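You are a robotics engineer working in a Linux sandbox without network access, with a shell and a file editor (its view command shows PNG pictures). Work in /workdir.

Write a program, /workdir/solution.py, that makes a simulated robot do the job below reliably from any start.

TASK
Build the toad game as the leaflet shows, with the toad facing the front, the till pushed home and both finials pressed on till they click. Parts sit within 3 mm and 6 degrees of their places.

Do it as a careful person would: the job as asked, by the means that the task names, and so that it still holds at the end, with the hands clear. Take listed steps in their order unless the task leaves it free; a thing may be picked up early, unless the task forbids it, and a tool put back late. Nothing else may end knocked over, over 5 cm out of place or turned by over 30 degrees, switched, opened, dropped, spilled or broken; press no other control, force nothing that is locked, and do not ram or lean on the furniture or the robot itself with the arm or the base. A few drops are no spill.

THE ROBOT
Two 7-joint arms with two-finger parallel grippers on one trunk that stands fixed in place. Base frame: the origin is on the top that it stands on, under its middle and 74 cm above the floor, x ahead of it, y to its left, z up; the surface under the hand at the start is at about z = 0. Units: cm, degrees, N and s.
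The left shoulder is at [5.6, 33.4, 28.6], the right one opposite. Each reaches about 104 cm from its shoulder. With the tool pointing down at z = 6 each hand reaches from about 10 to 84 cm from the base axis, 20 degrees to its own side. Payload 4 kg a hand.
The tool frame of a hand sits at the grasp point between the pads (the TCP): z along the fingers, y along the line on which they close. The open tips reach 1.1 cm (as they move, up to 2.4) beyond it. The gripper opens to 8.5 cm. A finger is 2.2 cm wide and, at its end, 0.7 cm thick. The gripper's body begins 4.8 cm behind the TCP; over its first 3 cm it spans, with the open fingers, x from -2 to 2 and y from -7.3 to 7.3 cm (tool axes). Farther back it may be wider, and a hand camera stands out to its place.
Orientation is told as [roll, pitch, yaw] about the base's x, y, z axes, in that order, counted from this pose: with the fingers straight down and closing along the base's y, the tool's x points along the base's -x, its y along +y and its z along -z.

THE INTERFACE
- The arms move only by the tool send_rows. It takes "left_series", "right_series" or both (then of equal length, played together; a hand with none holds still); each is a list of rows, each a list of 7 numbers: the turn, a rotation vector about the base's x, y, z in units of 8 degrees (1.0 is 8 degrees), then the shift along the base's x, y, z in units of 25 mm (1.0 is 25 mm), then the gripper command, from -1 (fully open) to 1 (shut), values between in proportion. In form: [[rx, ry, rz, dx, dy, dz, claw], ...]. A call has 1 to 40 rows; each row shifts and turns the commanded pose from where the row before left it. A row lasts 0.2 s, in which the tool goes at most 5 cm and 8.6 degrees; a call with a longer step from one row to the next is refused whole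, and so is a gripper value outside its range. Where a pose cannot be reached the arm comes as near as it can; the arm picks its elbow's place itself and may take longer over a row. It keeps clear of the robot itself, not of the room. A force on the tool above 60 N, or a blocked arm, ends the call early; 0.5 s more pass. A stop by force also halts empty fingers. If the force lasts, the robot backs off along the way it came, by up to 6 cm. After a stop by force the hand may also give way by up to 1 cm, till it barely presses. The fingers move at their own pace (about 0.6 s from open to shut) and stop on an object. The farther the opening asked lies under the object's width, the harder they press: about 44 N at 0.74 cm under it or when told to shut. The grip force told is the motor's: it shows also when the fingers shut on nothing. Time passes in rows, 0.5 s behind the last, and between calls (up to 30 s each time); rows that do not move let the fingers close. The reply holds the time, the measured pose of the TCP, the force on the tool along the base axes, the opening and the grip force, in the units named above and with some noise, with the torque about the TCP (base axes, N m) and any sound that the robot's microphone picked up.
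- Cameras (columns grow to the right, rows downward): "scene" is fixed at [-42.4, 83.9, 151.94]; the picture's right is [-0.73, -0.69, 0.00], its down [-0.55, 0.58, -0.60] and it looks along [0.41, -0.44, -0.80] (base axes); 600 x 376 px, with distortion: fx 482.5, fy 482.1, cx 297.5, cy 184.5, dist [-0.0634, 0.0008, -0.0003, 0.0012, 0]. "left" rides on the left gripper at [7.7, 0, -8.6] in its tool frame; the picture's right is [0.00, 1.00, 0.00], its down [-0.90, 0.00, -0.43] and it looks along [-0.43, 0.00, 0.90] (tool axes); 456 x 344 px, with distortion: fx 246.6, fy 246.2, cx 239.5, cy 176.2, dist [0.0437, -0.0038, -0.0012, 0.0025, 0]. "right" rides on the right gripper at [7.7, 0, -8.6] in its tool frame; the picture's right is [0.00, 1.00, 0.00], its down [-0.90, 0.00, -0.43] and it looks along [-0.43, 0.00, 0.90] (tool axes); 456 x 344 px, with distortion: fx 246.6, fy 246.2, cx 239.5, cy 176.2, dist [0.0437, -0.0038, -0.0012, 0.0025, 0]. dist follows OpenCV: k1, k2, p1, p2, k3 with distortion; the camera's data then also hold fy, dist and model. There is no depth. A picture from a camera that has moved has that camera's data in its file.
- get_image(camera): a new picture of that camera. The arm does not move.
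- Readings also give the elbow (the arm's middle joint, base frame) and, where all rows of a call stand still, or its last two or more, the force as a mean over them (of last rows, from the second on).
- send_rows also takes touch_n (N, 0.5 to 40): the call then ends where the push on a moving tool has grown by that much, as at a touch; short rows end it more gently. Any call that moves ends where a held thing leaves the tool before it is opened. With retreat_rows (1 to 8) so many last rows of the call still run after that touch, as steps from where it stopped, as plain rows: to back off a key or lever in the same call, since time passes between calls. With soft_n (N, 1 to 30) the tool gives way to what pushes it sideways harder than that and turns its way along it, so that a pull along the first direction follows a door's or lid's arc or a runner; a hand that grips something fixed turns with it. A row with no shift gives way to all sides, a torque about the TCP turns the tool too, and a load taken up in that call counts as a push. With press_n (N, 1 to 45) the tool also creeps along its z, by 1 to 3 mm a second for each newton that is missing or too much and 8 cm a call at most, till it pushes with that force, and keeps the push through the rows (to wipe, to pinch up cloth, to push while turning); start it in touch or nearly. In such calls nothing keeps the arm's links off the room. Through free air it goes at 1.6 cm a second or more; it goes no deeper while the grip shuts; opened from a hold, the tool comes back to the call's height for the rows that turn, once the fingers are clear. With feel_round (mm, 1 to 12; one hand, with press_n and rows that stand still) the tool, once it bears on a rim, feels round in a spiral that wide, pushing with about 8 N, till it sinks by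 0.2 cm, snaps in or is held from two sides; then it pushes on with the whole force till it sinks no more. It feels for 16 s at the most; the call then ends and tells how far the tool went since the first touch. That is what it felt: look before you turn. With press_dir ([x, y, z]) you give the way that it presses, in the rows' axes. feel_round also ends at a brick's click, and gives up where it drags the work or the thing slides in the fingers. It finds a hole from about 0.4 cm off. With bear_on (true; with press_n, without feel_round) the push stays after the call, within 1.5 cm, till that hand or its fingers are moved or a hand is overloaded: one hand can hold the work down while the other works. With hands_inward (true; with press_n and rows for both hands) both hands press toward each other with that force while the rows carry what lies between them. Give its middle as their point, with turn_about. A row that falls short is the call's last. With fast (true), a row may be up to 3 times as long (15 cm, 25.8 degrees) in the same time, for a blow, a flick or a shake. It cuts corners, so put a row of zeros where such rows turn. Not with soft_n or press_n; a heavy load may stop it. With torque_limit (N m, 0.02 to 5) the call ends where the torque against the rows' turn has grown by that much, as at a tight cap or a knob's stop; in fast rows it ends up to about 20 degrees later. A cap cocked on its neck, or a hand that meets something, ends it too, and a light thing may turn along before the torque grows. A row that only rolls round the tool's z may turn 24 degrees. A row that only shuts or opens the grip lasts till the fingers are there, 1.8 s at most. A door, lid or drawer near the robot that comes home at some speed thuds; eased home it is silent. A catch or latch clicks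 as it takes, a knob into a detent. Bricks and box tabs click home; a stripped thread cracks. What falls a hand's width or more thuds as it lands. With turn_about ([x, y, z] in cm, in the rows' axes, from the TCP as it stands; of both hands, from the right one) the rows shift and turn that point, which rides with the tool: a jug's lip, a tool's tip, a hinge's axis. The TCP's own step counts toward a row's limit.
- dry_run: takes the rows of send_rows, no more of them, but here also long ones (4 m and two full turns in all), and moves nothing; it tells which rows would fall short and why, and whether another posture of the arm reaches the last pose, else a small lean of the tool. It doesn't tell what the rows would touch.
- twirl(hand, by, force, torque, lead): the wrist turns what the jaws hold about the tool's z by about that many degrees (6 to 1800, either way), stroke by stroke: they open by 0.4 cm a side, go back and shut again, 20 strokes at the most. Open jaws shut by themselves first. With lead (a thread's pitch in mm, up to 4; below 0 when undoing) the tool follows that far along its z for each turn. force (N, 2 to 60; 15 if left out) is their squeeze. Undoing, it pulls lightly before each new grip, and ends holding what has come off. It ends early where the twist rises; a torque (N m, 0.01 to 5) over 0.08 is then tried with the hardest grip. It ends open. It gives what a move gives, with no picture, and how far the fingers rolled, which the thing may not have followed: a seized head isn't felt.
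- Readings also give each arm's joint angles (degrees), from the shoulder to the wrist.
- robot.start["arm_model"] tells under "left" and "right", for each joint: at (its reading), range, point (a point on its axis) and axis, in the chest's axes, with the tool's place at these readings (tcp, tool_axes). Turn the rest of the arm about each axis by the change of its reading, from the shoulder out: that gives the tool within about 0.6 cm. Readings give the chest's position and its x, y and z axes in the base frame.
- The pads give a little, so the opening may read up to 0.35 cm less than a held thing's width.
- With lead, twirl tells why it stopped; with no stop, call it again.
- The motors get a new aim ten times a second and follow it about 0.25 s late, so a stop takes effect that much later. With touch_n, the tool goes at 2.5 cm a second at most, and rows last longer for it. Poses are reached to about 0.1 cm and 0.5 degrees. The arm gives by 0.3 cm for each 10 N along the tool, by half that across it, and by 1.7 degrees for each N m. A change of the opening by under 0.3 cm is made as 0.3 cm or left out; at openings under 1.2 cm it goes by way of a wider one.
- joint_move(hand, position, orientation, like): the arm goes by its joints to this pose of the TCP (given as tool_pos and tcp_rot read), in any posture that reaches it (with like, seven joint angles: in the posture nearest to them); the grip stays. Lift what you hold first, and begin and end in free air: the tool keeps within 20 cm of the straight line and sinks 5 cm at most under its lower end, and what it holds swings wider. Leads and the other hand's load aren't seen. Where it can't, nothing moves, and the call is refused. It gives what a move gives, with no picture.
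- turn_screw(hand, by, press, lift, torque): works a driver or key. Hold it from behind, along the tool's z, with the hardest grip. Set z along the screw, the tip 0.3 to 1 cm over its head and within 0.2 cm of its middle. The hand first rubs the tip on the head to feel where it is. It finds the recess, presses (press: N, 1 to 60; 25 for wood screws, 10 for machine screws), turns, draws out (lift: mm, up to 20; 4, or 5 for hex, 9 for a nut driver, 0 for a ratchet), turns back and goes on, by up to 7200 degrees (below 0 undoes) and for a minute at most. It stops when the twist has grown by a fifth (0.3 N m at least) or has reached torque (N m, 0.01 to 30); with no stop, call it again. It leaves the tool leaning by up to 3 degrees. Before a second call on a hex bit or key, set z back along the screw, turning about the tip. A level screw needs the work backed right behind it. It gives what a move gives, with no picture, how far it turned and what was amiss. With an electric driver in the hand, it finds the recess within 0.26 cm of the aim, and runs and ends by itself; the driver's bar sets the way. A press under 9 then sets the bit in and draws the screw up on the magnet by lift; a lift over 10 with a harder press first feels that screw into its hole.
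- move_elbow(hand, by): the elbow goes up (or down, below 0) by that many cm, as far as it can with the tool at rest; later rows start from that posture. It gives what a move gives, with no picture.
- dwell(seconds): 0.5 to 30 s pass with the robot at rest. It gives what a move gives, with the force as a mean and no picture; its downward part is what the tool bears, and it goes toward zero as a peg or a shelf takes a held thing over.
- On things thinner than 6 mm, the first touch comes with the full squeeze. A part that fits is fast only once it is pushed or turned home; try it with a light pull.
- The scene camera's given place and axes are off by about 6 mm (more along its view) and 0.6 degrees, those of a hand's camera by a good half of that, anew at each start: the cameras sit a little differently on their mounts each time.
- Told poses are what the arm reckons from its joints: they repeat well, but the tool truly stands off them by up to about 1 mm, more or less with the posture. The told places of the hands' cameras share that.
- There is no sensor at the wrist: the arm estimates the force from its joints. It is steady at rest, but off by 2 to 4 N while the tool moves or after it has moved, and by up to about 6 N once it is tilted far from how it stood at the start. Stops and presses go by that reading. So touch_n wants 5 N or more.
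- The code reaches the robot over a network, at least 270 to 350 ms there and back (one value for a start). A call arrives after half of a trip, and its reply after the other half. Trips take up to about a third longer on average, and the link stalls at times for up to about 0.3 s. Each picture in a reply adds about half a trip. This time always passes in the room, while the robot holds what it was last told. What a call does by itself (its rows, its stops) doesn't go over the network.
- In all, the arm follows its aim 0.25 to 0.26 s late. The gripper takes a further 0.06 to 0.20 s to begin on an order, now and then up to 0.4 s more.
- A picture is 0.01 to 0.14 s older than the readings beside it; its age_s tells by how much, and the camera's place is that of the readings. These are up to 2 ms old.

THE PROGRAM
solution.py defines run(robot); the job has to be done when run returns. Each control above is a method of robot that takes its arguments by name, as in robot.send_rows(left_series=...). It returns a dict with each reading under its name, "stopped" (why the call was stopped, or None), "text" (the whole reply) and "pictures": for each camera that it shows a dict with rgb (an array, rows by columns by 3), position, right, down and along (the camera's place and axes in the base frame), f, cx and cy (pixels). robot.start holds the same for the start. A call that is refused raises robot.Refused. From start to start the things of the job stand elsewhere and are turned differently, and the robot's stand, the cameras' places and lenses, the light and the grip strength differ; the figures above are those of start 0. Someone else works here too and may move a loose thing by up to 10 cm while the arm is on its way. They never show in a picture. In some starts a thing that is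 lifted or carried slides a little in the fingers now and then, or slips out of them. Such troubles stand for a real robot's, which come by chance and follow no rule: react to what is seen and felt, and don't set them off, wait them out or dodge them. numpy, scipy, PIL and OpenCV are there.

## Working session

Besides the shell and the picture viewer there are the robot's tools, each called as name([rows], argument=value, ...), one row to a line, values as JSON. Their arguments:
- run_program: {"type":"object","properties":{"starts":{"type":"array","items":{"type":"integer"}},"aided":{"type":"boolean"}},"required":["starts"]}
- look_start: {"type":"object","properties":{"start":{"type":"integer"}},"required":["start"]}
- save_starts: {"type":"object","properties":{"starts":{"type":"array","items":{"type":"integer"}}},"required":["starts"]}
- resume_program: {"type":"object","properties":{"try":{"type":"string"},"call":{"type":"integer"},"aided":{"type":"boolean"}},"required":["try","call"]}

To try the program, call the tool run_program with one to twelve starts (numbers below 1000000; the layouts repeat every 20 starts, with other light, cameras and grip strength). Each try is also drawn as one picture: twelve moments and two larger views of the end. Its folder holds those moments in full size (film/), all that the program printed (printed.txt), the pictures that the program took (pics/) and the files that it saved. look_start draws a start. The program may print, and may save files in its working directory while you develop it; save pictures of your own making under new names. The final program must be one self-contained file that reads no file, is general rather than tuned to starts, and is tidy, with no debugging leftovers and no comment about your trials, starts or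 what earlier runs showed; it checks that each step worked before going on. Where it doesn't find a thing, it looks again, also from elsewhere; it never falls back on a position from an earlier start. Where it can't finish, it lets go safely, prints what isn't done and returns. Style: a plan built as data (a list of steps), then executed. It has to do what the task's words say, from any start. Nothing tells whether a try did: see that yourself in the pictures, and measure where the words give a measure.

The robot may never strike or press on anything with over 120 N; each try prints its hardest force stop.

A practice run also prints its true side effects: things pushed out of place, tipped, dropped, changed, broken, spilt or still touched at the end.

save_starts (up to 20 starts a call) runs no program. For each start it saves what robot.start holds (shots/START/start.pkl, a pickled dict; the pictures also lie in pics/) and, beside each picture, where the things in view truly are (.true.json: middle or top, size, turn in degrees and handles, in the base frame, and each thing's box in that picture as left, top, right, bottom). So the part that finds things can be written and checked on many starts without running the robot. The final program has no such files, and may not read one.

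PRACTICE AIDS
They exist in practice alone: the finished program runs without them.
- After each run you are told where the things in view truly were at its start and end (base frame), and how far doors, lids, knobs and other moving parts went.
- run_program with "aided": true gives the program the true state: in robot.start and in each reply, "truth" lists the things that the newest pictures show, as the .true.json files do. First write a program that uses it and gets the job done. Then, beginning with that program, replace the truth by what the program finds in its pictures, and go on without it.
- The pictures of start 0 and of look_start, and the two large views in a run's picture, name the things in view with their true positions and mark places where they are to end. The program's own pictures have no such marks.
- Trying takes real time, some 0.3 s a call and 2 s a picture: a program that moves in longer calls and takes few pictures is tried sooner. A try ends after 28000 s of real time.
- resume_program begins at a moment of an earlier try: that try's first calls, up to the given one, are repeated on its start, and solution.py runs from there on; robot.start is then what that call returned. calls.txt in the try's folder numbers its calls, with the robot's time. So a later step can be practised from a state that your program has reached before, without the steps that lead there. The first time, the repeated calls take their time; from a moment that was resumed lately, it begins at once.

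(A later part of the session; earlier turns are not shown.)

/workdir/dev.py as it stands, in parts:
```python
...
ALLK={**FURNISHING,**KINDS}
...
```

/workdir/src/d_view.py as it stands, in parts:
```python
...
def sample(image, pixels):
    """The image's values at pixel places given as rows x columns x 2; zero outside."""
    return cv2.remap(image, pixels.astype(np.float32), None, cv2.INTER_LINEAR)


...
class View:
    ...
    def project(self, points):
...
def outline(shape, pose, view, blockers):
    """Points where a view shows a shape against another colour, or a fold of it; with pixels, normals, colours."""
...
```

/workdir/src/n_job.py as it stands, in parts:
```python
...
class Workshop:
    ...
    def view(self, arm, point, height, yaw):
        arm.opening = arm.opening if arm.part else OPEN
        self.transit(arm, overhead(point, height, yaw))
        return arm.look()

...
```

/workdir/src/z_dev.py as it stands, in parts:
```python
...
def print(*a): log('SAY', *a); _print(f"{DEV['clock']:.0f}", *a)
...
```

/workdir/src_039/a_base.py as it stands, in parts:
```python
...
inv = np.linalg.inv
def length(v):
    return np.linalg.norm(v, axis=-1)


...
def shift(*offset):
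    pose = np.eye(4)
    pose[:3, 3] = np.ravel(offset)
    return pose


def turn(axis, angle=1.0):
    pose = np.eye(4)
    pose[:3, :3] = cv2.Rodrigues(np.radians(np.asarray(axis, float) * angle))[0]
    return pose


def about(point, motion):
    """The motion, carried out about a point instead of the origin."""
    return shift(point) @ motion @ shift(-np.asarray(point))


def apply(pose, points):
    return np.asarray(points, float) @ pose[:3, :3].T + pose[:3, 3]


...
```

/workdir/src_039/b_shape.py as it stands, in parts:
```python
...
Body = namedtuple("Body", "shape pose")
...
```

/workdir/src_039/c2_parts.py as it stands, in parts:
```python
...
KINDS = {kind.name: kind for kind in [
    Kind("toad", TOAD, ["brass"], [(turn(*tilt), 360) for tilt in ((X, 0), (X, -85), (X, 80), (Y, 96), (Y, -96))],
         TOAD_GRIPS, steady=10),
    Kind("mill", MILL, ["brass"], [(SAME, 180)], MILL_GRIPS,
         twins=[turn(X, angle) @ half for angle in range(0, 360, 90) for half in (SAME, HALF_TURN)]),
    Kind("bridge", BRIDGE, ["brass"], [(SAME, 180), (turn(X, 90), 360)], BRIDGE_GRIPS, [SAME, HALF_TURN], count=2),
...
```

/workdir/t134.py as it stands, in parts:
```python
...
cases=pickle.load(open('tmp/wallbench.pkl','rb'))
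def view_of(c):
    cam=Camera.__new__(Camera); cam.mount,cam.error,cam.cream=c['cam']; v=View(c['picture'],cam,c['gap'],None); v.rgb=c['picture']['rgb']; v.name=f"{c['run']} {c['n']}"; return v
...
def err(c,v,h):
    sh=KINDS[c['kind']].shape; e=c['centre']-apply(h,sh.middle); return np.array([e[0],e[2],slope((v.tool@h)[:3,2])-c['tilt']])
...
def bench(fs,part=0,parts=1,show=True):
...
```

```bash
cd /workdir; cat > t135.py <<'E'
from t134 import *
np.set_printoptions(suppress=True)
def make(along=4,acr=.25,c=1.0,pw=2,xd=3,lat=(-1,-.5,0,.5,1),cr=1.2,sharp_rows=False,dl=.12):
    def f(shape, view, held, pads, blockers):
        logs=np.log(view.light+0.05)
        rises=[length(cv2.Sobel(logs,-1,*o)) for o in ((0,1),(1,0))]
        rows=rises[0]/(rises[0]+cr)
        columns=(rises[1]/(cv2.dilate(rises[1],np.ones((1,7),np.uint8))+c))**pw
        if sharp_rows: rows=rises[0]/(cv2.dilate(rises[0],np.ones((7,1),np.uint8))+cr)
        best=np.zeros(3)
        pose=lambda b: about(pads, shift(b[0],0,b[1])@turn(Y,b[2]))@held
        for spans in (np.s_[-0.6:0.61:0.1,-0.4:2.8:0.15,-12:12.1:0.75],np.s_[-0.12:0.13:0.03,-0.2:0.21:0.025,-1:1.1:0.125]):
            points,_,normals,_=outline(shape,view.tool@pose(best),view,blockers)
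            if len(points)<8: return held,0
            across=np.abs(normals[:,1])>0.7
            trials=best+np.mgrid[spans].reshape(3,-1).T
            pivots=Rotation.from_rotvec(trials[:,2:]*Y,degrees=True).as_matrix()
            moved=(apply(held,points)-pads)@pivots.transpose(0,2,1)+pads+(trials[:,:2]@[X,Z])[:,None]
            pixels=view.project(apply(view.tool,moved))
            a=sample(rows,pixels[:,across]).sum(1)*acr if across.any() else 0
            b=np.max([sample(columns,pixels[:,~across]+(l,0)).mean(1) for l in lat],0)*along
            support=a+b
            doubt=dl*np.log1p(np.sum((trials*(10,10,1))**2,axis=1))+xd*trials[:,0]**2
            k=np.argmax(support-doubt); best=trials[k]
        return pose(best),support[k]/(along+acr*across.sum())
    return f
if __name__=='__main__':
    p=int(sys.argv[1])
    bench(dict(a=make(),b=make(along=8,xd=2))if p==0 else dict(c=make(along=8,pw=1,xd=2),d=make(along=8,xd=2,sharp_rows=True)),show=True)
E
export OMP_NUM_THREADS=1; time (python t135.py 0 > tmp/o0.txt & python t135.py 1 > tmp/o1.txt; wait); grep -v " 221 [456]" tmp/o0.txt; tail -2 tmp/o1.txt
```

```text
2 022 120 33 b rec  [ 0.1 -0.1  0.4] | a:[ 0.1 -0.1  0.5] 0.39  b:[ 0.1 -0.1  0.5] 0.39 
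3 022 120 46 s rec  [ 0.1 -0.  -0.4] | a:[ 0.1 -0.  -0.2] 0.43  b:[ 0.1 -0.1 -0.1] 0.39 
3 022 120 46 s syn  [0.4 0.5 0.2] | a:[ 0.3 -0.9  0.6] 0.44* b:[ 0.4 -1.   0.6] 0.43*
4 022 120 48 s rec  [ 0.2 -0.   0.2] | a:[ 0.2 -0.   0.2] 0.38  b:[ 0.1 -0.1  0.3] 0.37 
6 022 122 36 s rec  [0.  0.  0.3] | a:[ 0.2 -0.7  1.2] 0.48* b:[ 0.2 -0.8  1.5] 0.51*
6 022 122 36 s syn  [0.2 1.4 3.4] | a:[ 0.2 -0.7  1.2] 0.49* b:[ 0.2 -0.7  1.2] 0.50*
7 022 122 38 s rec  [ 0.1 -0.   0. ] | a:[ 0.3 -0.8  1. ] 0.51* b:[ 0.3 -0.9  0.9] 0.53*
8 022 122 39 s rec  [ 0.1 -0.1 -0.1] | a:[ 0.3 -0.9  0.8] 0.51* b:[ 0.3 -0.9  0.8] 0.51*
9 022 123 36 s rec  [0.  0.  0.3] | a:[ 0.2 -0.8  0.5] 0.50* b:[ 0.2 -0.9  1.2] 0.54*
9 022 123 36 s syn  [0.2 1.5 6.5] | a:[ 0.2 -0.9  1.4] 0.50* b:[ 0.1 -0.2  0.6] 0.41 
10 022 123 45 s rec  [ 0.   0.5 -1.8] | a:[ 0.  -0.  -0.1] 0.41  b:[-0.  -0.6 -2.3] 0.41*
11 022 126 37 s rec  [ 0.1  0.4 -0.9] | a:[ 0.   0.  -0.4] 0.36  b:[ 0.   0.  -0.4] 0.33 
12 022 126 39 s rec  [-0.  -0.1  0.1] | a:[-0.  -0.1  0. ] 0.35  b:[-0.  -0.1  0. ] 0.32 
12 022 126 39 s syn  [ 0.2  0.9 -0.4] | a:[ 0.2 -0.4 -0.7] 0.33  b:[ 0.2 -0.4 -0.7] 0.32 
13 022 126 45 s rec  [ 0.1 -0.   0.1] | a:[ 0.1 -0.   0. ] 0.37  b:[ 0.1 -0.1  0. ] 0.34 
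17 022 129 36 s rec  [0.1 0.  0.3] | a:[ 0.2 -0.   0.1] 0.40  b:[ 0.3 -0.7  0.9] 0.49*
21 022 129 45 s rec  [-0.2  0.  -0.2] | a:[-0.2  0.   0. ] 0.43  b:[-0.2  0.   0. ] 0.37 
21 022 129 45 s syn  [-0.3  0.4  1.3] | a:[-0.2  0.4 -0.7] 0.41  b:[-0.2  0.4 -0.8] 0.36 
24 022 132 38 s rec  [ 0.1  0.  -0.4] | a:[ 0.1 -0.  -0.6] 0.54  b:[-0.1 -0.6  2.9] 0.52*
24 022 132 38 s syn  [-0.2  1.1  0.8] | a:[-0.1 -0.6  3.1] 0.51* b:[-0.1 -0.6  2.9] 0.53*
27 022 134 39 s rec  [-0.1 -0.1  0.3] | a:[-0.  -0.6  0.4] 0.52* b:[-0.  -0.8  0.5] 0.49*
27 022 134 39 s syn  [0.1 0.5 1.8] | a:[ 0.  -0.8  0.2] 0.49* b:[-0.  -0.8  0.6] 0.49*
28 022 134 42 s rec  [-0.1 -0.1  0.1] | a:[-0.1 -0.8  2.3] 0.50* b:[-0.1 -0.8  2.2] 0.53*
29 022 134 49 s rec  [-0.1 -0.1 -0.1] | a:[-0.1 -0.8  2.4] 0.47* b:[-0.1 -0.8  2.4] 0.51*
30 022 135 31 b rec  [-0.1  0.   0.3] | a:[-0.1 -0.   0.3] 0.40  b:[ 0.  -0.1  1. ] 0.39 
30 022 135 31 b syn  [-0.2  1.7  1.3] | a:[-0.6  0.3 10.4] 0.38* b:[ 0.1 -0.5  0.6] 0.42 
31 022 135 33 b rec  [-0.   0.   0.2] | a:[-0.  -0.   0.2] 0.33  b:[0.  0.  0.2] 0.34 
33 022 135 44 s rec  [0.  0.  0.6] | a:[-0.  -0.1  0.6] 0.52  b:[ 0.1 -0.6  0.7] 0.54*
33 022 135 44 s syn  [-0.1  0.8  1.5] | a:[ 0.  -0.2  0.3] 0.51  b:[ 0.1 -0.6  0.7] 0.54*
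36 022 137 35 b syn  [-0.3  1.7  3.5] | a:[-0.  -0.5  2.4] 0.44  b:[ 0.  -0.6  2.4] 0.42*
37 022 137 38 s rec  [-0.1  0.   0.1] | a:[ 0.1 -0.5  0.8] 0.47  b:[ 0.1 -0.7  1.4] 0.52*
38 022 137 39 s rec  [-0.1 -0.  -0. ] | a:[ 0.1 -0.7  0.6] 0.55* b:[ 0.1 -0.7  0.6] 0.57*
39 022 137 47 s rec  [-0.2 -0.1  0.4] | a:[-0.1 -0.3 -0.5] 0.53  b:[-0.  -0.7  0.3] 0.55*
39 022 137 47 s syn  [-0.1  0.6 -0.2] | a:[-0.  -0.7  0.2] 0.53* b:[-0.  -0.7  0.4] 0.55*
40 022 138 37 s rec  [ 0.1 -0.1 -0.2] | a:[ 0.1 -0.1 -0.1] 0.58  b:[ 0.2 -0.7  0.9] 0.56*
42 022 138 47 s rec  [-0. -0. -0.] | a:[ 0.1 -0.7  2.5] 0.51* b:[ 0.1 -0.7  2.5] 0.53*
42 022 138 47 s syn  [0.2 1.6 1.1] | a:[ 0.2 -0.8  1.4] 0.52* b:[ 0.2 -0.8  1.6] 0.54*
44 022 139 32 b rec  [ 0.2  0.1 -0.5] | a:[ 0.2  0.1 -0.5] 0.46  b:[ 0.3 -1.3  2.4] 0.46*
48 025 157 36 s rec  [-0.1  1.8  0.3] | a:[-0.  -0.2  0.3] 0.52  b:[ 0.1 -0.8  1.2] 0.54*
51 028 180 51 s syn  [-0.1  1.5  3. ] | a:[-0.1 -0.5  2.6] 0.34  b:[-0.1 -0.6  2.7] 0.34*
56 028 181 53 s rec  [ 0.   0.5 -1.5] | a:[-0.  -0.  -0.6] 0.36  b:[-0.  -0.  -0.6] 0.32 
64 028 184 39 s rec  [-0.1 -0.1 -0.6] | a:[-0.1 -0.8  1.5] 0.49* b:[-0.1 -0.8  1.5] 0.50*
65 028 184 40 s rec  [-0.1 -0.  -0.6] | a:[-0.  -0.8  0.7] 0.43* b:[-0.  -0.8  0.7] 0.47*
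66 028 184 44 s rec  [-0.1 -0.   0.3] | a:[ 0.  -0.8  0.3] 0.55* b:[ 0.1 -0.8  0.7] 0.57*
66 028 184 44 s syn  [0.2 1.5 1. ] | a:[ 0.1 -0.8  0.6] 0.55* b:[ 0.1 -0.8  0.6] 0.56*
67 028 184 48 s rec  [ 0.  -0.1 -0.8] | a:[ 0.1 -1.   1.1] 0.41* b:[ 0.1 -1.1  0.9] 0.47*
69 028 187 63 s rec  [-0.1  0.   0.2] | a:[-0.1  0.  -0.2] 0.34  b:[-0.   0.  -0.7] 0.35 
69 028 187 63 s syn  [-0.   0.6  1.3] | a:[ 0.1 -0.5 -0.6] 0.38  b:[ 0.1 -0.5 -0.6] 0.37 
71 028 188 46 s rec  [ 0.1 -0.  -0.2] | a:[ 0.1  0.  -0.3] 0.52  b:[ 0.2 -0.7  0.8] 0.55*
78 028 194 51 s rec  [-0.1  0.  -0.1] | a:[ 0.  -0.9  0.3] 0.48* b:[ 0.  -0.9  0.5] 0.48*
78 028 194 51 s syn  [-0.4  0.3  2.3] | a:[-0.  -0.6  0.2] 0.46* b:[ 0.  -0.9  0.5] 0.49*
79 028 194 53 s rec  [-0.1 -0.2 -0.1] | a:[-0.1 -0.8  1.5] 0.57* b:[-0.  -1.   1.7] 0.57*
80 028 194 61 s rec  [-0.1 -0.1  0.1] | a:[-0.1 -0.8  2.6] 0.50* b:[-0.  -0.9  2.3] 0.48*
81 028 195 41 s rec  [-0.2 -0.   0.3] | a:[-0.1 -0.7  1.2] 0.46* b:[-0.1 -0.8  1.3] 0.50*
81 028 195 41 s syn  [-0.3  1.5  3.4] | a:[-0.1 -0.7  1.3] 0.46* b:[-0.1 -0.8  1.4] 0.50*
82 028 195 52 s rec  [-0.  0. -0.] | a:[-0.  0. -0.] 0.41  b:[-0.  0. -0.] 0.38 
84 028 197 53 s rec  [-0.1 -0.1 -0. ] | a:[-0.1 -0.1  0.1] 0.52  b:[ 0.  -0.7  1.4] 0.55*
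84 028 197 53 s syn  [-0.1  0.7  2.8] | a:[ 0.1 -0.8  1.2] 0.53* b:[ 0.1 -0.8  1.3] 0.56*
85 028 197 54 s rec  [-0.  -0.   0.1] | a:[-0.  -0.   0.2] 0.49  b:[ 0.1 -0.7  1.4] 0.54*
86 028 197 62 s rec  [-0.   0.  -0.7] | a:[-0.   0.  -0.7] 0.47  b:[ 0.1 -0.7  0. ] 0.57*
90 028 199 48 s syn  [0.4 1.2 0.1] | a:[ 0.5 -0.6 -0.4] 0.42* b:[ 0.5 -0.6 -0.4] 0.43*
93 029 174 42 s rec  [ 0.1 -0.1  0.4] | a:[ 0.1 -0.1 -0.1] 0.45  b:[ 0.2 -0.7  0.4] 0.47*
93 029 174 42 s syn  [0.3 1.2 3.3] | a:[ 0.3 -1.1  0.9] 0.48* b:[ 0.3 -1.1  0.9] 0.47*
94 029 174 43 s rec  [ 0.1 -0.1  0.2] | a:[ 0.1 -0.1  0.2] 0.45  b:[ 0.3 -1.1  1.3] 0.52*
97 029 182 83 s rec  [ 0.2 -0.   0.1] | a:[ 0.2 -0.1  0.1] 0.42  b:[ 0.4 -1.   1.3] 0.47*
98 029 182 90 s rec  [ 0.2 -0.   0.2] | a:[ 0.1 -0.1  0.2] 0.44  b:[ 0.1 -0.1  0.2] 0.40 
99 029 182 91 s rec  [ 0.2 -0.1  0.1] | a:[ 0.2 -0.1  0.1] 0.45  b:[-0.  -0.9  4.5] 0.47*
99 029 182 91 s syn  [0.1 1.9 2.5] | a:[-0.2 -0.7  4.5] 0.50* b:[ 0.4 -1.1  1.3] 0.49*
100 029 182 92 s rec  [ 0.2 -0.2  0.1] | a:[ 0.2 -0.2  0.3] 0.46  b:[-0.  -1.   4.1] 0.49*
101 029 182 94 s rec  [ 0.2 -0.1 -0. ] | a:[ 0.2 -0.1 -0. ] 0.41  b:[ 0.  -0.9  3.3] 0.50*
102 029 185 39 b rec  [0.1 0.  0.2] | a:[0.1 0.  0.5] 0.41  b:[0.1 0.  0.2] 0.38 
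102 029 185 39 b syn  [-0.2  0.8  4.7] | a:[0.  0.3 0.8] 0.39  b:[ 0.1 -0.   0.4] 0.38 
104 029 185 48 s rec  [ 0.1 -0.1 -1. ] | a:[ 0.2 -0.1 -1.1] 0.49  b:[ 0.1 -0.6  1. ] 0.57*
106 029 185 56 s rec  [ 0.1 -0.1 -0. ] | a:[ 0.2 -0.2 -0.3] 0.46  b:[ 0.2 -0.7  1.5] 0.50*
107 029 186 43 b rec  [0.1 0.  0.2] | a:[0.1 0.  0.2] 0.37  b:[0.1 0.  0.2] 0.34 
108 029 186 60 s rec  [ 0.   0.  -0.6] | a:[-0.  -0.8  1.7] 0.45* b:[-0.1 -0.8  2.4] 0.49*
108 029 186 60 s syn  [0.1 1.8 1.3] | a:[ 0.  -0.8  1.5] 0.44* b:[ 0.1 -0.8  0.8] 0.53*
110 029 187 63 s rec  [-0.1 -0.   0.1] | a:[-0.  -0.1  0.1] 0.45  b:[ 0.1 -0.8  1.1] 0.50*
113 029 187 67 s rec  [-0.  -0.  -0.2] | a:[ 0.  -0.1 -0.4] 0.39  b:[ 0.  -0.1 -0.4] 0.37 
115 029 187 75 s rec  [-0.1 -0.   0.1] | a:[-0.  -0.1 -0.1] 0.41  b:[-0.  -0.1 -0.1] 0.39 
116 029 189 90 s rec  [ 0.2 -0.  -0. ] | a:[ 0.2 -0.  -0. ] 0.43  b:[ 0.2 -0.  -0. ] 0.38 
120 029 192 68 b syn  [-0.2  1.8  2.5] | a:[-0.1 -0.7  3.4] 0.41* b:[ 0.1 -0.5  1. ] 0.42 
121 029 192 73 s rec  [-0.1 -0.   0.3] | a:[ 0.  -0.7  0.8] 0.50* b:[ 0.  -0.7  0.9] 0.53*
122 029 192 82 s rec  [-0.2  0.5 -0.8] | a:[-0.3 -0.5 -0.2] 0.55  b:[ 0.  -0.8  1.7] 0.53*
123 029 192 84 s rec  [-0.1  0.   0.5] | a:[-0.  -0.7  2. ] 0.45* b:[ 0.  -0.8  1.9] 0.51*
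123 029 192 84 s syn  [-0.2  1.2  3. ] | a:[-0.4 -0.3  4.3] 0.44* b:[-0.  -0.8  2.1] 0.50*
124 029 192 85 s rec  [-0.1  0.   0.4] | a:[-0.1 -0.6  2.1] 0.45* b:[-0.1 -0.7  2. ] 0.51*
125 029 193 48 s rec  [ 0.   0.2 -1.4] | a:[-0.   0.2 -1. ] 0.33  b:[-0.  -0.2 -0.2] 0.39 
130 029 196 43 s rec  [ 0.2 -0.1 -0.7] | a:[ 0.3 -0.8  0.3] 0.53* b:[ 0.3 -0.8  0.3] 0.53*
131 029 196 44 s rec  [ 0.2 -0.1 -0.7] | a:[ 0.3 -0.6 -0.1] 0.49* b:[ 0.3 -0.6 -0.1] 0.52*
132 029 196 49 s rec  [ 0.2 -0.1  0.1] | a:[ 0.2 -0.2  0.5] 0.54  b:[ 0.3 -0.7  0.6] 0.55*
132 029 196 49 s syn  [-0.   1.1  3.2] | a:[ 0.3 -0.8  0.2] 0.55* b:[ 0.3 -0.8  0.2] 0.56*
133 029 196 50 s rec  [0.2 0.  0. ] | a:[ 0.2 -0.1  0.2] 0.43  b:[ 0.3 -0.9  1.2] 0.51*
136 029 198 50 s rec  [-0.1  0.5 -1. ] | a:[-0.  -0.6  0.4] 0.51* b:[-0.  -0.8  0.5] 0.54*
137 029 199 52 s rec  [ 0.4 -0.   0.3] | a:[ 0.3 -0.7  0.9] 0.48* b:[ 0.3 -0.7  0.9] 0.52*
141 037 180 52 s rec  [0.2 0.  0.2] | a:[ 0.3 -0.9  0.5] 0.47* b:[ 0.3 -0.9  0.5] 0.48*
141 037 180 52 s syn  [0.1 1.4 0.4] | a:[ 0.3 -0.9  0.6] 0.47* b:[ 0.3 -0.9  0.6] 0.48*
144 037 181 38 b rec  [-0.1  0.   0.2] | a:[-0.1  0.   0.1] 0.39  b:[ 0.  -0.1  0.2] 0.42 
144 037 181 38 b syn  [-0.1  0.3  2.2] | a:[-0.  -0.1  0.1] 0.39  b:[ 0.  -0.1  0.2] 0.41 
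145 037 181 41 s rec  [-0.2  1.4  0.1] | a:[-0.3 -0.3  2.1] 0.53  b:[-0.1 -0.6  0.9] 0.52*
147 037 181 49 s rec  [-0.2  1.6  0.1] | a:[-0.2 -0.2  0.3] 0.41  b:[-0.1 -0.7  0.4] 0.40*
148 037 181 52 s rec  [-0.1  0.4 -1.1] | a:[-0.1  0.   0.4] 0.39  b:[-0.   0.   0.4] 0.37 
149 037 181 66 s rec  [-0.   0.2  0.2] | a:[ 0.1 -0.   0.2] 0.39  b:[ 0.1 -0.1 -0.3] 0.36 
150 037 181 67 s rec  [ 0.   0.3 -0.1] | a:[0.  0.1 0.4] 0.40  b:[0.1 0.  0.2] 0.38 
150 037 181 67 s syn  [0.2 0.6 2.9] | a:[ 0.2 -0.1 -0.3] 0.40  b:[ 0.2 -0.1 -0.3] 0.38 
152 037 182 38 b rec  [ 0.1 -0.1  0.2] | a:[ 0.2 -0.1  0.2] 0.38  b:[ 0.3 -0.1  1.2] 0.42 
153 037 182 50 s rec  [ 0.2 -0.   0.2] | a:[ 0.2 -0.   0.2] 0.46  b:[ 0.4 -0.9  1.3] 0.49*
153 037 182 50 s syn  [ 0.4  0.6 -0.5] | a:[ 0.4 -0.9  1.1] 0.47* b:[ 0.4 -0.9  1.3] 0.49*
154 037 182 51 s rec  [ 0.2 -0.   0.2] | a:[ 0.2 -0.   0.2] 0.46  b:[ 0.  -0.8  4.4] 0.50*
155 037 183 51 s rec  [-0.1  1.   0.3] | a:[-0.1  0.6  1. ] 0.39* b:[ 0.  -0.   0.2] 0.38 
163 037 184 40 s rec  [-0.1 -0.   0.1] | a:[-0.1 -0.9  1.7] 0.42* b:[ 0.  -0.9  2.1] 0.47*
164 037 184 44 s rec  [-0.  -0.   0.2] | a:[ 0.  -0.8  0.3] 0.56* b:[ 0.1 -0.9  0.8] 0.57*
165 037 184 45 s rec  [-0.1 -0.  -0.3] | a:[ 0.1 -1.   0.3] 0.45* b:[ 0.2 -1.1  1.5] 0.48*
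165 037 184 45 s syn  [-0.3  0.4  3.4] | a:[-0.4 -0.8  2. ] 0.44* b:[-0.4 -0.8  1.1] 0.52*
166 037 184 46 s rec  [ 0.  -0.1  0.1] | a:[ 0.1 -0.9  0.5] 0.46* b:[ 0.2 -1.1  1.5] 0.49*
167 037 184 48 s rec  [-0.  -0.1 -0.1] | a:[-0.  -0.9  2.5] 0.44* b:[-0.  -0.9  2.2] 0.48*
168 037 186 46 b rec  [ 0.2 -0.  -0.6] | a:[ 0.2  0.  -0.6] 0.39  b:[ 0.2 -0.  -0.6] 0.37 
168 037 186 46 b syn  [0.4 1.6 2.7] | a:[ 0.3 -0.3 -0.6] 0.38  b:[ 0.2 -0.1 -0.5] 0.36 
169 037 186 51 s rec  [ 0.1 -0.   0.3] | a:[ 0.3 -0.6  0.8] 0.53* b:[ 0.3 -0.7  1. ] 0.54*
170 037 186 53 s rec  [-0.1 -0.  -0.1] | a:[-0.2 -1.1  4.4] 0.38* b:[-0.2 -1.   5. ] 0.39*
171 037 186 54 s rec  [-0.  -0.  -0.2] | a:[-0.  -0.  -0.2] 0.40  b:[ 0.  -0.9  2.2] 0.40*
171 037 186 54 s syn  [0.1 0.6 0.3] | a:[ 0.  -1.   1.9] 0.39* b:[ 0.  -1.   2.1] 0.40*
173 037 188 42 s rec  [-0.  0. -0.] | a:[ 0.  -0.  -0.1] 0.54  b:[ 0.1 -0.6  0.9] 0.54*
174 037 188 43 s rec  [ 0.   0.1 -0. ] | a:[ 0.   0.1 -0. ] 0.49  b:[ 0.2 -0.6  0.7] 0.55*
174 037 188 43 s syn  [0.2 1.2 0.4] | a:[ 0.2 -0.5  0.4] 0.53  b:[ 0.2 -0.6  0.6] 0.55*
175 037 194 38 b rec  [ 0.1 -0.   0.4] | a:[ 0.2 -0.   0.5] 0.34  b:[ 0.3 -0.1  0.9] 0.37 
176 037 194 41 s rec  [0.1 0.  0.3] | a:[ 0.2 -0.7  1. ] 0.45* b:[ 0.2 -0.8  1.2] 0.49*
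177 037 194 50 s rec  [-0.  -0.1 -0. ] | a:[-0.  -0.1 -0.3] 0.45  b:[ 0.1 -0.9  0.5] 0.51*
177 037 194 50 s syn  [-0.1  0.6  3.2] | a:[ 0.1 -0.9  0.4] 0.51* b:[ 0.1 -0.9  0.4] 0.51*
178 037 194 52 s rec  [-0.1 -0.  -0.3] | a:[-0.1 -0.7  2.1] 0.49* b:[-0.1 -0.7  2.1] 0.51*
179 037 194 53 s rec  [-0.  -0.  -0.1] | a:[-0.  -0.8  2.2] 0.43* b:[-0.  -0.8  2.2] 0.46*
181 037 195 44 s rec  [-0.  -0.  -0.1] | a:[-0.  -0.  -0.1] 0.40  b:[-0.  -0.  -0.1] 0.37 
182 037 195 45 s rec  [ 0.1 -0.  -0.1] | a:[ 0.1 -0.   0.1] 0.37  b:[ 0.1 -0.   0.1] 0.36 
183 037 195 52 s rec  [-0.   0.  -0.1] | a:[-0.   0.  -0.1] 0.40  b:[-0.   0.1 -0.2] 0.35 
183 037 195 52 s syn  [0.2 0.1 3.5] | a:[0.1 0.3 2.5] 0.36  b:[0.1 0.3 2.1] 0.33 
184 037 199 39 b rec  [0.  0.  0.1] | a:[0.  0.  0.1] 0.38  b:[0.1 0.  0.2] 0.36 
186 037 199 48 s rec  [ 0.2 -0.  -0.4] | a:[ 0.2 -0.1 -0.6] 0.38  b:[ 0.4 -0.3 -0.6] 0.43 
187 037 199 52 s rec  [0.3 0.  0.3] | a:[ 0.3 -0.6  1. ] 0.50* b:[ 0.3 -0.7  0.9] 0.54*
193 038 183 86 s rec  [ 0.6  0.  -0.7] | a:[0.4 0.2 6.6] 0.26* b:[-0.   0.  -0.9] 0.36 
194 038 183 87 s nom  [ 0.6  0.2 -1.6] | a:[ 0.5  0.  -2.4] 0.27  b:[ 0.2 -0.3  1.6] 0.36 
195 038 183 88 s nom  [ 0.6  0.2 -1.8] | a:[ 0.5  0.  -3.3] 0.30* b:[ 0.3 -0.9  4.8] 0.33*
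196 038 183 89 s nom  [0.5 0.3 2.7] | a:[ 0.3 -0.6  2.6] 0.36* b:[ 0.2 -0.5  2.4] 0.35 
197 038 183 91 s nom  [0.4 0.3 6.6] | a:[ 0.2 -0.2  0.7] 0.38  b:[ 0.1 -0.2  0.6] 0.37 
200 038 189 44 b rec  [ 0.1  0.  -1. ] | a:[ 0.1  0.  -0.8] 0.36  b:[ 0.1  0.  -0.8] 0.36 
201 038 189 47 s rec  [-0.   0.1  0.4] | a:[ 0.2 -0.6  1. ] 0.51* b:[ 0.2 -0.6  1. ] 0.52*
201 038 189 47 s syn  [-0.3  1.8  4.3] | a:[-0.1 -0.6  2.9] 0.43* b:[ 0.2 -0.6  1.1] 0.52*
204 038 189 57 s rec  [ 0.2  0.1 -0.1] | a:[ 0.2  0.1 -0.1] 0.44  b:[ 0.2  0.1 -0.1] 0.39 
204 038 189 57 s syn  [-0.   0.1  6. ] | a:[0.1 0.2 0.1] 0.44  b:[0.1 0.2 0.1] 0.39 
207 038 197 76 s rec  [-0.1  0.  -0. ] | a:[-0.1  0.  -0. ] 0.49  b:[ 0.1 -0.8  1. ] 0.55*
207 038 197 76 s syn  [-0.   2.1  2.1] | a:[ 0.1 -0.8  1. ] 0.53* b:[ 0.1 -0.8  1. ] 0.55*
208 038 197 77 s rec  [-0. -0.  0.] | a:[-0. -0.  0.] 0.46  b:[-0.1 -0.6  2.7] 0.52*
209 038 197 78 s rec  [-0.1  0.   0. ] | a:[-0.1  0.   0. ] 0.42  b:[-0.1 -0.7  2.5] 0.52*
210 038 197 83 s rec  [-0.  -0.   0.4] | a:[-0.1 -0.  -0.1] 0.51  b:[ 0.1 -0.8  0.8] 0.55*
210 038 197 83 s syn  [0.1 0.8 0.8] | a:[ 0.1 -0.7  0.7] 0.52* b:[ 0.1 -0.8  0.8] 0.55*
211 040 221 37 b rec  [0.6 2.3 0.4] | a:[ 0.3 -0.6  0.5] 0.42* b:[ 0.3 -0.6  0.5] 0.40*
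212 040 221 38 b nom  [0.4 2.2 0.3] | a:[ 0.1 -0.8  0.9] 0.47* b:[ 0.1 -0.8  1. ] 0.42*
213 040 221 39 b nom  [0.3 2.3 0.4] | a:[ 0.1  3.2 -9.8] 0.34* b:[ 0.  -0.7  1.1] 0.41*
237 040 221 78 s rec  [ 0.3 -0.1  0. ] | a:[ 0.3 -0.4  1. ] 0.45  b:[ 0.3 -0.7  0.5] 0.49*
237 040 221 78 s syn  [0.4 0.5 1.8] | a:[ 0.3 -0.8  0.4] 0.44* b:[ 0.3 -0.7  0.4] 0.49*
238 040 221 86 s rec  [ 0.2 -0.   0.4] | a:[ 0.1 -0.2  0.8] 0.39  b:[ 0.1 -0.2  0.9] 0.37 
239 040 221 97 s rec  [-0.2 -0.1  0.5] | a:[-0.1 -0.1  0.4] 0.38  b:[-0.1 -0.1  0.4] 0.38 
240 040 221 98 s rec  [-0.2 -0.   0.2] | a:[-0.2 -0.   0.2] 0.32  b:[-0.1 -0.1 -0. ] 0.30 
240 040 221 98 s syn  [-0.1  0.4  5.2] | a:[-0.1 -0.3  0.4] 0.33  b:[-0.1 -0.1 -0.2] 0.30 
242 040 223 45 s rec  [ 0.2 -0.   0.3] | a:[ 0.2 -0.   0.1] 0.42  b:[ 0.2 -0.   0.1] 0.39 
243 040 223 55 s rec  [0.1 0.  0.3] | a:[ 0.  -0.1  0.4] 0.34  b:[ 0.  -0.3  0.3] 0.35 
243 040 223 55 s syn  [-0.   1.5  4.5] | a:[ 0.  -0.3  0.3] 0.36  b:[ 0.  -0.3  0.3] 0.35 
244 040 223 57 s rec  [-0.   0.   0.3] | a:[-0.  -0.1  0.4] 0.40  b:[-0.  -0.1  0.4] 0.36 
245 040 226 47 s rec  [-0.2 -0.   0.1] | a:[-0.2 -0.1  0.3] 0.33  b:[-0.  -0.6  0.6] 0.38*
246 040 226 59 s rec  [-0.   0.3 -0.3] | a:[-0.1 -0.1 -0.2] 0.50  b:[-0.2 -1.  -0.3] 0.56*
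246 040 226 59 s syn  [-0.1  1.  -0.3] | a:[-0.2 -1.  -0.3] 0.54* b:[-0.2 -1.  -0.3] 0.56*
247 040 226 61 s rec  [ 0.2 -0.   0. ] | a:[ 0.  -0.9  3.4] 0.54* b:[ 0.  -0.9  3.4] 0.57*
248 040 226 63 s rec  [ 0.1 -0.  -0.2] | a:[ 0.1 -0.8  2.4] 0.49* b:[ 0.1 -0.9  2.5] 0.54*
252 040 234 31 b syn  [-0.2  1.3  4.1] | a:[-0.   1.2  4.1] 0.35* b:[-0.  -0.2  0.3] 0.43 
253 040 234 36 s rec  [ 0.1 -0.1  0.2] | a:[ 0.2 -0.7  1. ] 0.45* b:[ 0.2 -0.8  1.1] 0.48*
254 040 234 42 s rec  [ 0.  -0.   0.2] | a:[ 0.2 -0.7  0.9] 0.48* b:[ 0.2 -0.7  0.9] 0.50*
255 040 234 45 s rec  [ 0.  -0.   0.2] | a:[ 0.1 -0.6  1.7] 0.51* b:[ 0.1 -0.6  1.7] 0.52*
255 040 234 45 s syn  [ 0.3 -0.1  6. ] | a:[ 0.2 -0.3 -0.8] 0.49  b:[ 0.1 -0.7  1.7] 0.53*
257 040 234 55 s rec  [-0.1  0.2  1.2] | a:[-0.2 -0.6  4.5] 0.41* b:[ 0.2 -0.6  0.6] 0.47*
258 040 234 56 s rec  [-0.1  0.3  1.4] | a:[-0.2 -0.5  4.1] 0.41* b:[-0.2 -0.5  4. ] 0.41*
259 040 234 69 s rec  [ 0.1 -0.  -0.2] | a:[ 0.2 -0.1  0. ] 0.47  b:[ 0.3 -0.6  0.5] 0.48*
260 040 236 33 b rec  [ 0.1 -0.   0.3] | a:[ 0.1 -0.1  0.3] 0.37  b:[ 0.2 -0.   0.9] 0.42 
261 040 236 45 s rec  [ 0.2 -0.1  0. ] | a:[ 0.2 -0.1 -0.2] 0.45  b:[ 0.3 -0.9  0.5] 0.43*
261 040 236 45 s syn  [-0.1  0.3 -0.5] | a:[-0.3 -0.6  7.5] 0.48* b:[-0.2 -0.8  4.9] 0.43*
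262 040 236 47 s rec  [ 0.1 -0.1  0. ] | a:[ 0.2 -1.   1.9] 0.44* b:[ 0.2 -1.   1.9] 0.44*
264 040 236 61 s nom  [ 0.3 -0.8  2.2] | a:[ 0.2 -1.   1.3] 0.44* b:[-0.1 -0.9  4.8] 0.48*
265 040 236 62 s nom  [ 0.4 -0.8  2.2] | a:[ 0.1 -0.9  3.2] 0.48* b:[ 0.1 -1.   3.4] 0.49*
266 040 236 63 s nom  [ 0.3 -0.8  2.1] | a:[ 0.2 -1.   2.3] 0.41* b:[-0.  -0.9  3.8] 0.46*
267 040 236 64 s nom  [ 0.3 -0.8  1.9] | a:[ 0.2 -1.   2. ] 0.41* b:[-0.  -1.   4.1] 0.48*
268 040 239 31 b rec  [ 0.  -0.  -0.9] | a:[ 0.1 -0.  -0.8] 0.39  b:[ 0.2 -0.6 -0.9] 0.40*
269 040 239 32 b rec  [0. 0. 0.] | a:[ 0.1 -0.1  0.5] 0.44  b:[ 0.1 -1.   1.9] 0.47*
270 040 239 39 s syn  [-0.1  0.4  6.5] | a:[-0.2 -0.2  1. ] 0.39  b:[-0.2 -0.2  1. ] 0.39 
271 040 239 44 s rec  [ 0.1 -0.   0.1] | a:[ 0.3 -0.7  1. ] 0.50* b:[ 0.3 -0.8  1.1] 0.54*
273 040 239 46 s syn  [0.4 1.6 3.7] | a:[ 0.2 -0.6 -0. ] 0.44* b:[ 0.3 -0.5 -0.4] 0.45 
275 018 72 67 s rec  [-0.4  1.3  0.4] | a:[-0.5 -0.7  6.7] 0.47* b:[-0.1 -0.8  2.9] 0.49*
276 018 64 55 s rec  [-0.   1.6  0.4] | a:[ 0.2 -0.7  0.6] 0.57* b:[ 0.2 -0.9  0.8] 0.59*
277 018 91 66 s rec  [ 0.1  1.9 -0.7] | a:[ 0.1 -0.8 -0.3] 0.51* b:[ 0.1 -0.8 -0.3] 0.54*
278 019 110 45 s rec  [-0.5  0.1 -0.7] | a:[-0.3 -0.3 -1.2] 0.41  b:[-0.3 -0.3 -1.2] 0.38 
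279 019 118 51 s rec  [ 0.4 -0.   0.3] | a:[ 0.  -0.9  0.9] 0.55* b:[ 0.  -0.9  0.9] 0.57*
279 019 118 51 s syn  [0.7 1.7 3.3] | a:[ 0.8 -1.1  7. ] 0.48* b:[ 0.8 -1.1  6.8] 0.47*
280 018 76 69 b rec  [-0.1 -0.7 -8.6] | a:[-0.2 -0.4 -3.8] 0.38* b:[-0.1 -0.9 -3.3] 0.36*
282 018 64 47 s rec  [-0.3  0.   0.2] | a:[-0.1 -0.8  4.5] 0.41* b:[-0.  -0.8  3.6] 0.47*
282 018 64 47 s syn  [-0.5  0.3  2. ] | a:[-0.3 -0.8  5.5] 0.38* b:[-0.2 -0.8  4.7] 0.45*
283 018 76 94 s rec  [-0.   0.7 -1.9] | a:[-0.1 -0.6 -1.8] 0.56* b:[ 0.1 -0.9 -0.4] 0.53*
a steady bad 50 234 | slid bad 33 48 | syn bad 34 77 | sd [0.12 0.1  0.4 ] sup [0.27 0.33 0.38 0.46] t 0.23
b steady bad 90 234 | slid bad 33 48 | syn bad 34 77 | sd [0.12 0.13 0.51] sup [0.3  0.32 0.36 0.44] t 0.23
c steady bad 76 234 | slid bad 33 48 | syn bad 33 77 | sd [0.11 0.13 0.47] sup [0.45 0.49 0.52 0.59] t 0.23
d steady bad 92 234 | slid bad 30 48 | syn bad 36 77 | sd [0.11 0.14 0.54] sup [0.29 0.32 0.36 0.43] t 0.23
real	2m56.658s
user	5m25.662s
sys	0m16.210s
```

```bash
cd /workdir; cat > t136.py <<'E'
from t134 import *
np.set_printoptions(suppress=True,linewidth=200)
out={k:[] for k in ('lin','gam','log')}
for i,c in enumerate(cases[:270:3]):
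    v=view_of(c); e=err(c,v,c['held'])
    if abs(e[1])>.15 or abs(e[2])>1: continue
    sh=KINDS[c['kind']].shape; bl=[*v.hand,*[Body(ALLK[n].shape,p) for n,p in c['others']]]
    pts,px,nr,col=outline(sh,v.tool@c['held'],v,bl); al=np.abs(nr[:,1])<=.7
    dist=length(apply(v.tool@c['held'],pts)-v.eye)
    steps=np.arange(-5,5.1,.25)
    for k,im in (('lin',v.light),('gam',v.light**(1/2.2)),('log',np.log(v.light+.05))):
        r=length(cv2.Sobel(im,-1,1,0)); prof=sample(r,px[al,None]+steps[:,None]*nr[al,None]); off=steps[prof.argmax(1)]
        for o,d,s,y in zip(off,dist[al],nr[al,0],px[al,1]): out[k].append((o,d,np.sign(s),y,i,c['kind']=='back wall'))
for k,a in out.items():
    a=np.array(a); print(k,len(a))
    for lo,hi in (0,6.5),(6.5,8),(8,10),(10,20):
        m=(a[:,1]>lo)&(a[:,1]<=hi)
        print('  ',lo,hi,m.sum(),*[np.percentile(a[m&(a[:,2]==s),0],[10,25,50,75,90]) for s in (-1,1) if m.sum()])
E
OMP_NUM_THREADS=1 python t136.py
```

```text
lin 5530
   0 6.5 211 [-3.25   -2.1875 -0.75   -0.25    0.5   ] [-2.25 -1.    0.    0.5   0.75]
   6.5 8 1270 [-2.5  -1.   -0.25  0.5   1.  ] [-2.5  -1.5  -0.5   0.25  1.  ]
   8 10 1351 [-2.5  -1.75 -0.5   0.5   2.  ] [-2.25 -1.75 -0.5   0.25  2.25]
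   10 20 2658 [-2.   -1.5  -1.    0.25  3.  ] [-2.   -1.5  -1.    0.25  3.65]
gam 5530
   0 6.5 211 [-3.125 -1.75  -1.    -0.5    0.25 ] [-2.5  -1.5  -0.5   0.    0.75]
   6.5 8 1270 [-2.25 -1.25 -0.5   0.25  1.  ] [-2.25 -1.25 -0.75  0.    1.  ]
   8 10 1351 [-2.   -1.75 -0.5   0.5   2.25] [-2.   -1.25 -0.5   0.5   2.5 ]
   10 20 2658 [-1.75 -1.5  -0.75  0.5   3.75] [-1.5  -1.25 -0.75  1.    5.  ]
log 5530
   0 6.5 211 [-3.125 -1.75  -1.    -0.5    0.25 ] [-2.65 -1.5  -0.75  0.    0.75]
   6.5 8 1270 [-2.25 -1.25 -0.5   0.25  1.  ] [-2.25 -1.25 -0.5   0.    1.  ]
   8 10 1351 [-2.   -1.5  -0.75  0.5   2.  ] [-2.    -1.5   -0.5    0.5    2.475]
   10 20 2658 [-1.5  -1.25 -0.75  0.5   4.25] [-1.5  -1.25 -0.5   2.    5.  ]
```

```bash
cd /workdir; cat > t137.py <<'E'
from t134 import *
np.set_printoptions(suppress=True,linewidth=200,precision=2)
out=[]
for i,c in enumerate(cases[:270:2]):
    v=view_of(c); e=err(c,v,c['held'])
    if abs(e[1])>.15 or abs(e[2])>1: continue
    sh=KINDS[c['kind']].shape; bl=[*v.hand,*[Body(ALLK[n].shape,p) for n,p in c['others']]]
    pts,px,nr,col=outline(sh,v.tool@c['held'],v,bl); al=(np.abs(nr[:,1])<=.7)
    dist=apply(inv(v.pose)@v.tool@c['held'],pts)[:,2]
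    steps=np.arange(-5,5.1,.125); r=length(cv2.Sobel(v.light**(1/2.2),-1,1,0)); row=[c['kind']=='back wall']
    for lo,hi in (120,200),(200,260),(260,344):
        o=[]
        for s in (-1,1):
            m=al&(np.sign(nr[:,0])==s)&(px[:,1]>lo)&(px[:,1]<=hi)
            if m.sum()<2: o.append(np.nan); continue
            prof=sample(r,px[m,None]+steps[:,None]*nr[m,None]); o.append(steps[(prof/prof.max(1,keepdims=True)).mean(0).argmax()])
        m=al&(px[:,1]>lo)&(px[:,1]<=hi); z=dist[m].mean() if m.any() else np.nan
        row+=[z,(o[0]+o[1])*z/246,(o[1]-o[0])/2]
    out.append(row)
a=np.array(out,float)
for k in (0,1):
    print('back' if k else 'side',(a[:,0]==k).sum()); print(np.nanpercentile(a[a[:,0]==k,1:],[5,25,50,75,95],axis=0))
E
OMP_NUM_THREADS=1 python t137.py
```

```text
side 70
[[ 6.29 -0.08 -1.13  7.52 -0.14 -1.46 11.68 -0.16 -0.69]
 [ 6.87 -0.05 -0.61  7.97 -0.11 -0.31 12.9  -0.14 -0.12]
 [ 7.19 -0.04 -0.03  8.4  -0.07  0.09 13.35 -0.08  0.  ]
 [ 7.69 -0.02  0.72  8.79 -0.01  0.61 13.6  -0.03  0.19]
 [ 8.25  0.03  1.56  9.57  0.04  1.31 14.45  0.17  0.97]]
back 31
[[ 6.4  -0.07 -0.28  6.53 -0.09 -0.75  7.36 -0.04 -1.62]
 [ 7.34 -0.05 -0.03  7.04 -0.02 -0.53  7.97 -0.02 -0.41]
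 [ 7.98 -0.03  0.12  7.28  0.   -0.19  8.26 -0.01  0.  ]
 [ 8.29 -0.01  0.62  7.57  0.02  0.12  8.49  0.01  0.16]
 [ 9.04  0.01  1.44  8.08  0.05  1.19  8.95  0.12  1.53]]
```

```bash
cd /workdir; cat > t135.py <<'E'
from t134 import *
np.set_printoptions(suppress=True)
def make(along=4,acr=.25,c=1.0,pw=1,xd=3,lat=(-1.5,-.75,0,.75,1.5),cr=1.2,dl=.12,inset=.7,soft=False,xr=.6):
    def f(shape, view, held, pads, blockers):
        logs=np.log(view.light+0.05)
        rises=[length(cv2.Sobel(logs,-1,*o)) for o in ((0,1),(1,0))]
        rows=rises[0]/(rises[0]+cr)
        columns=(rises[1]/(cv2.dilate(rises[1],np.ones((1,7),np.uint8))+c))**pw if not soft else rises[1]/(rises[1]+1.2)
        best=np.zeros(3)
        pose=lambda b: about(pads, shift(b[0],0,b[1])@turn(Y,b[2]))@held
        for spans in (np.s_[-xr:xr+.01:0.1,-0.4:2.8:0.15,-12:12.1:0.75],np.s_[-0.12:0.13:0.03,-0.2:0.21:0.025,-1:1.1:0.125]):
            points,_,normals,_=outline(shape,view.tool@pose(best),view,blockers)
            if len(points)<8: return held,0
            across=np.abs(normals[:,1])>0.7
            trials=best+np.mgrid[spans].reshape(3,-1).T
            pivots=Rotation.from_rotvec(trials[:,2:]*Y,degrees=True).as_matrix()
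            moved=(apply(held,points)-pads)@pivots.transpose(0,2,1)+pads+(trials[:,:2]@[X,Z])[:,None]
            pixels=view.project(apply(view.tool,moved))
            a=sample(rows,pixels[:,across]).sum(1)*acr if across.any() else 0
            side=pixels[:,~across]-inset*normals[~across]
            b=np.max([sample(columns,side+(l,0)).mean(1) for l in lat],0)*along
            support=a+b
            doubt=dl*np.log1p(np.sum((trials*(10,10,1))**2,axis=1))+xd*trials[:,0]**2
            k=np.argmax(support-doubt); best=trials[k]
        return pose(best),support[k]/(along+acr*across.sum())
    return f
if __name__=='__main__':
    bench({k:eval(f'make({k})') for k in sys.argv[1:]},show=False)
E
export OMP_NUM_THREADS=1; time (python t135.py along=4 along=6,soft=True along=8,inset=1 > tmp/o0.txt & python t135.py along=4,inset=1 along=4,inset=1.3 along=6,soft=True,inset=1.2 > tmp/o1.txt; wait); cat tmp/o0.txt tmp/o1.txt
```

```text
along=4 steady bad 1 234 | slid bad 30 48 | syn bad 5 77 | sd [0.12 0.09 0.39] sup [0.34 0.47 0.52 0.6 ] t 0.2
along=6,soft=True steady bad 2 234 | slid bad 28 48 | syn bad 8 77 | sd [0.12 0.08 0.4 ] sup [0.44 0.51 0.57 0.65] t 0.2
along=8,inset=1 steady bad 2 234 | slid bad 25 48 | syn bad 6 77 | sd [0.12 0.14 0.39] sup [0.37 0.48 0.52 0.61] t 0.2
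along=4,inset=1 steady bad 1 234 | slid bad 31 48 | syn bad 5 77 | sd [0.12 0.1  0.35] sup [0.33 0.47 0.51 0.6 ] t 0.2
along=4,inset=1.3 steady bad 2 234 | slid bad 31 48 | syn bad 15 77 | sd [0.12 0.13 0.38] sup [0.32 0.46 0.5  0.6 ] t 0.2
along=6,soft=True,inset=1.2 steady bad 0 234 | slid bad 30 48 | syn bad 13 77 | sd [0.12 0.1  0.35] sup [0.42 0.5  0.56 0.65] t 0.2
real	4m4.587s
user	7m0.726s
sys	0m21.981s
```

```bash
cd /workdir; cat > t138.py <<'E'
from t135 import *
bench(dict(n=make(along=7,inset=.85)),int(sys.argv[1]),2)
E
export OMP_NUM_THREADS=1; (python t138.py 0 > tmp/o0.txt & python t138.py 1 > tmp/o1.txt; wait); sort -n tmp/o0.txt tmp/o1.txt
```

```text
n steady bad 0 115 | slid bad 11 26 | syn bad 5 38 | sd [0.13 0.14 0.42] sup [0.37 0.48 0.52 0.62] t 0.2
n steady bad 1 119 | slid bad 13 22 | syn bad 0 39 | sd [0.11 0.11 0.43] sup [0.4  0.47 0.52 0.59] t 0.21
21 022 129 45 s syn  [-0.3  0.4  1.3] | n:[-0.3  0.8 -0.9] 0.51*
93 029 174 42 s syn  [0.3 1.2 3.3] | n:[ 0.2 -0.6  0.3] 0.61*
99 029 182 91 s syn  [0.1 1.9 2.5] | n:[ 0.3 -0.6  0.8] 0.60*
156 037 183 52 s rec  [ 0.   0.6 -1. ] | n:[ 0.   0.6 -1. ] 0.53*
157 037 183 53 s rec  [ 0.1  0.6 -1. ] | n:[ 0.1  0.6 -0.9] 0.53*
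158 037 183 54 s rec  [ 0.   0.6 -0.1] | n:[ 0.   0.6 -0.1] 0.54*
193 038 183 86 s rec  [ 0.6  0.  -0.7] | n:[ 0.6  0.  -0.5] 0.37 
194 038 183 87 s nom  [ 0.6  0.2 -1.6] | n:[ 0.6  0.1 -2.9] 0.40 
195 038 183 88 s nom  [ 0.6  0.2 -1.8] | n:[ 0.6  0.1 -3.3] 0.41*
215 040 221 41 b nom  [ 0.6  2.5 -5. ] | n:[ 0.5 -0.8  7.8] 0.51*
216 040 221 42 b nom  [ 0.7  2.6 -5.1] | n:[ 0.5 -0.7  7.9] 0.49*
217 040 221 43 b nom  [ 0.6  2.5 -5.1] | n:[ 0.6 -0.8  7.3] 0.47*
218 040 221 44 b nom  [ 0.7  2.5 -5.3] | n:[ 0.5 -0.7  7.2] 0.50*
219 040 221 45 b nom  [ 0.7  2.6 -5.9] | n:[ 0.8 -0.7  7.1] 0.47*
220 040 221 46 b nom  [ 0.7  2.6 -5.8] | n:[ 0.4 -0.6  6.6] 0.52*
221 040 221 47 b nom  [ 0.7  2.5 -5.5] | n:[ 0.6 -0.7  7.1] 0.46*
222 040 221 48 b nom  [ 0.7  2.5 -5.5] | n:[ 0.4 -0.8  7.5] 0.51*
223 040 221 49 b nom  [ 0.7  2.6 -6.3] | n:[ 0.6 -0.7  6.7] 0.49*
227 040 221 56 b rec  [  0.7   2.8 -16.8] | n:[ 0.6  0.4 -4.2] 0.53*
228 040 221 57 b rec  [  0.5   2.8 -16.8] | n:[ 0.4  0.8 -4.3] 0.46*
230 040 221 59 b nom  [  1.4   2.7 -20.9] | n:[  1.4   2.7 -20.6] 0.39*
231 040 221 60 b nom  [  1.4   2.7 -23.3] | n:[  1.3   4.  -10.3] 0.45*
232 040 221 61 b nom  [  1.4   2.8 -23.3] | n:[  1.2   3.7 -11. ] 0.45*
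233 040 221 62 b nom  [  1.5   2.8 -23.1] | n:[  1.5   3.7 -12.3] 0.43*
234 040 221 63 b nom  [  1.4   2.7 -23.1] | n:[  1.3   3.5 -10.9] 0.43*
258 040 234 56 s rec  [-0.1  0.3  1.4] | n:[-0.2 -0.2  3.9] 0.56*
261 040 236 45 s syn  [-0.1  0.3 -0.5] | n:[-0.3 -0.2  4.1] 0.53*
264 040 236 61 s nom  [ 0.3 -0.8  2.2] | n:[ 0.2 -0.8  0.9] 0.57*
265 040 236 62 s nom  [ 0.4 -0.8  2.2] | n:[ 0.3 -0.8  0.9] 0.57*
266 040 236 63 s nom  [ 0.3 -0.8  2.1] | n:[ 0.2 -0.7  0.8] 0.58*
267 040 236 64 s nom  [ 0.3 -0.8  1.9] | n:[ 0.2 -0.8  1.1] 0.55*
279 019 118 51 s syn  [0.7 1.7 3.3] | n:[ 0.7 -0.5  6.8] 0.64*
280 018 76 69 b rec  [-0.1 -0.7 -8.6] | n:[-0.2 -0.3 -3. ] 0.54*
```

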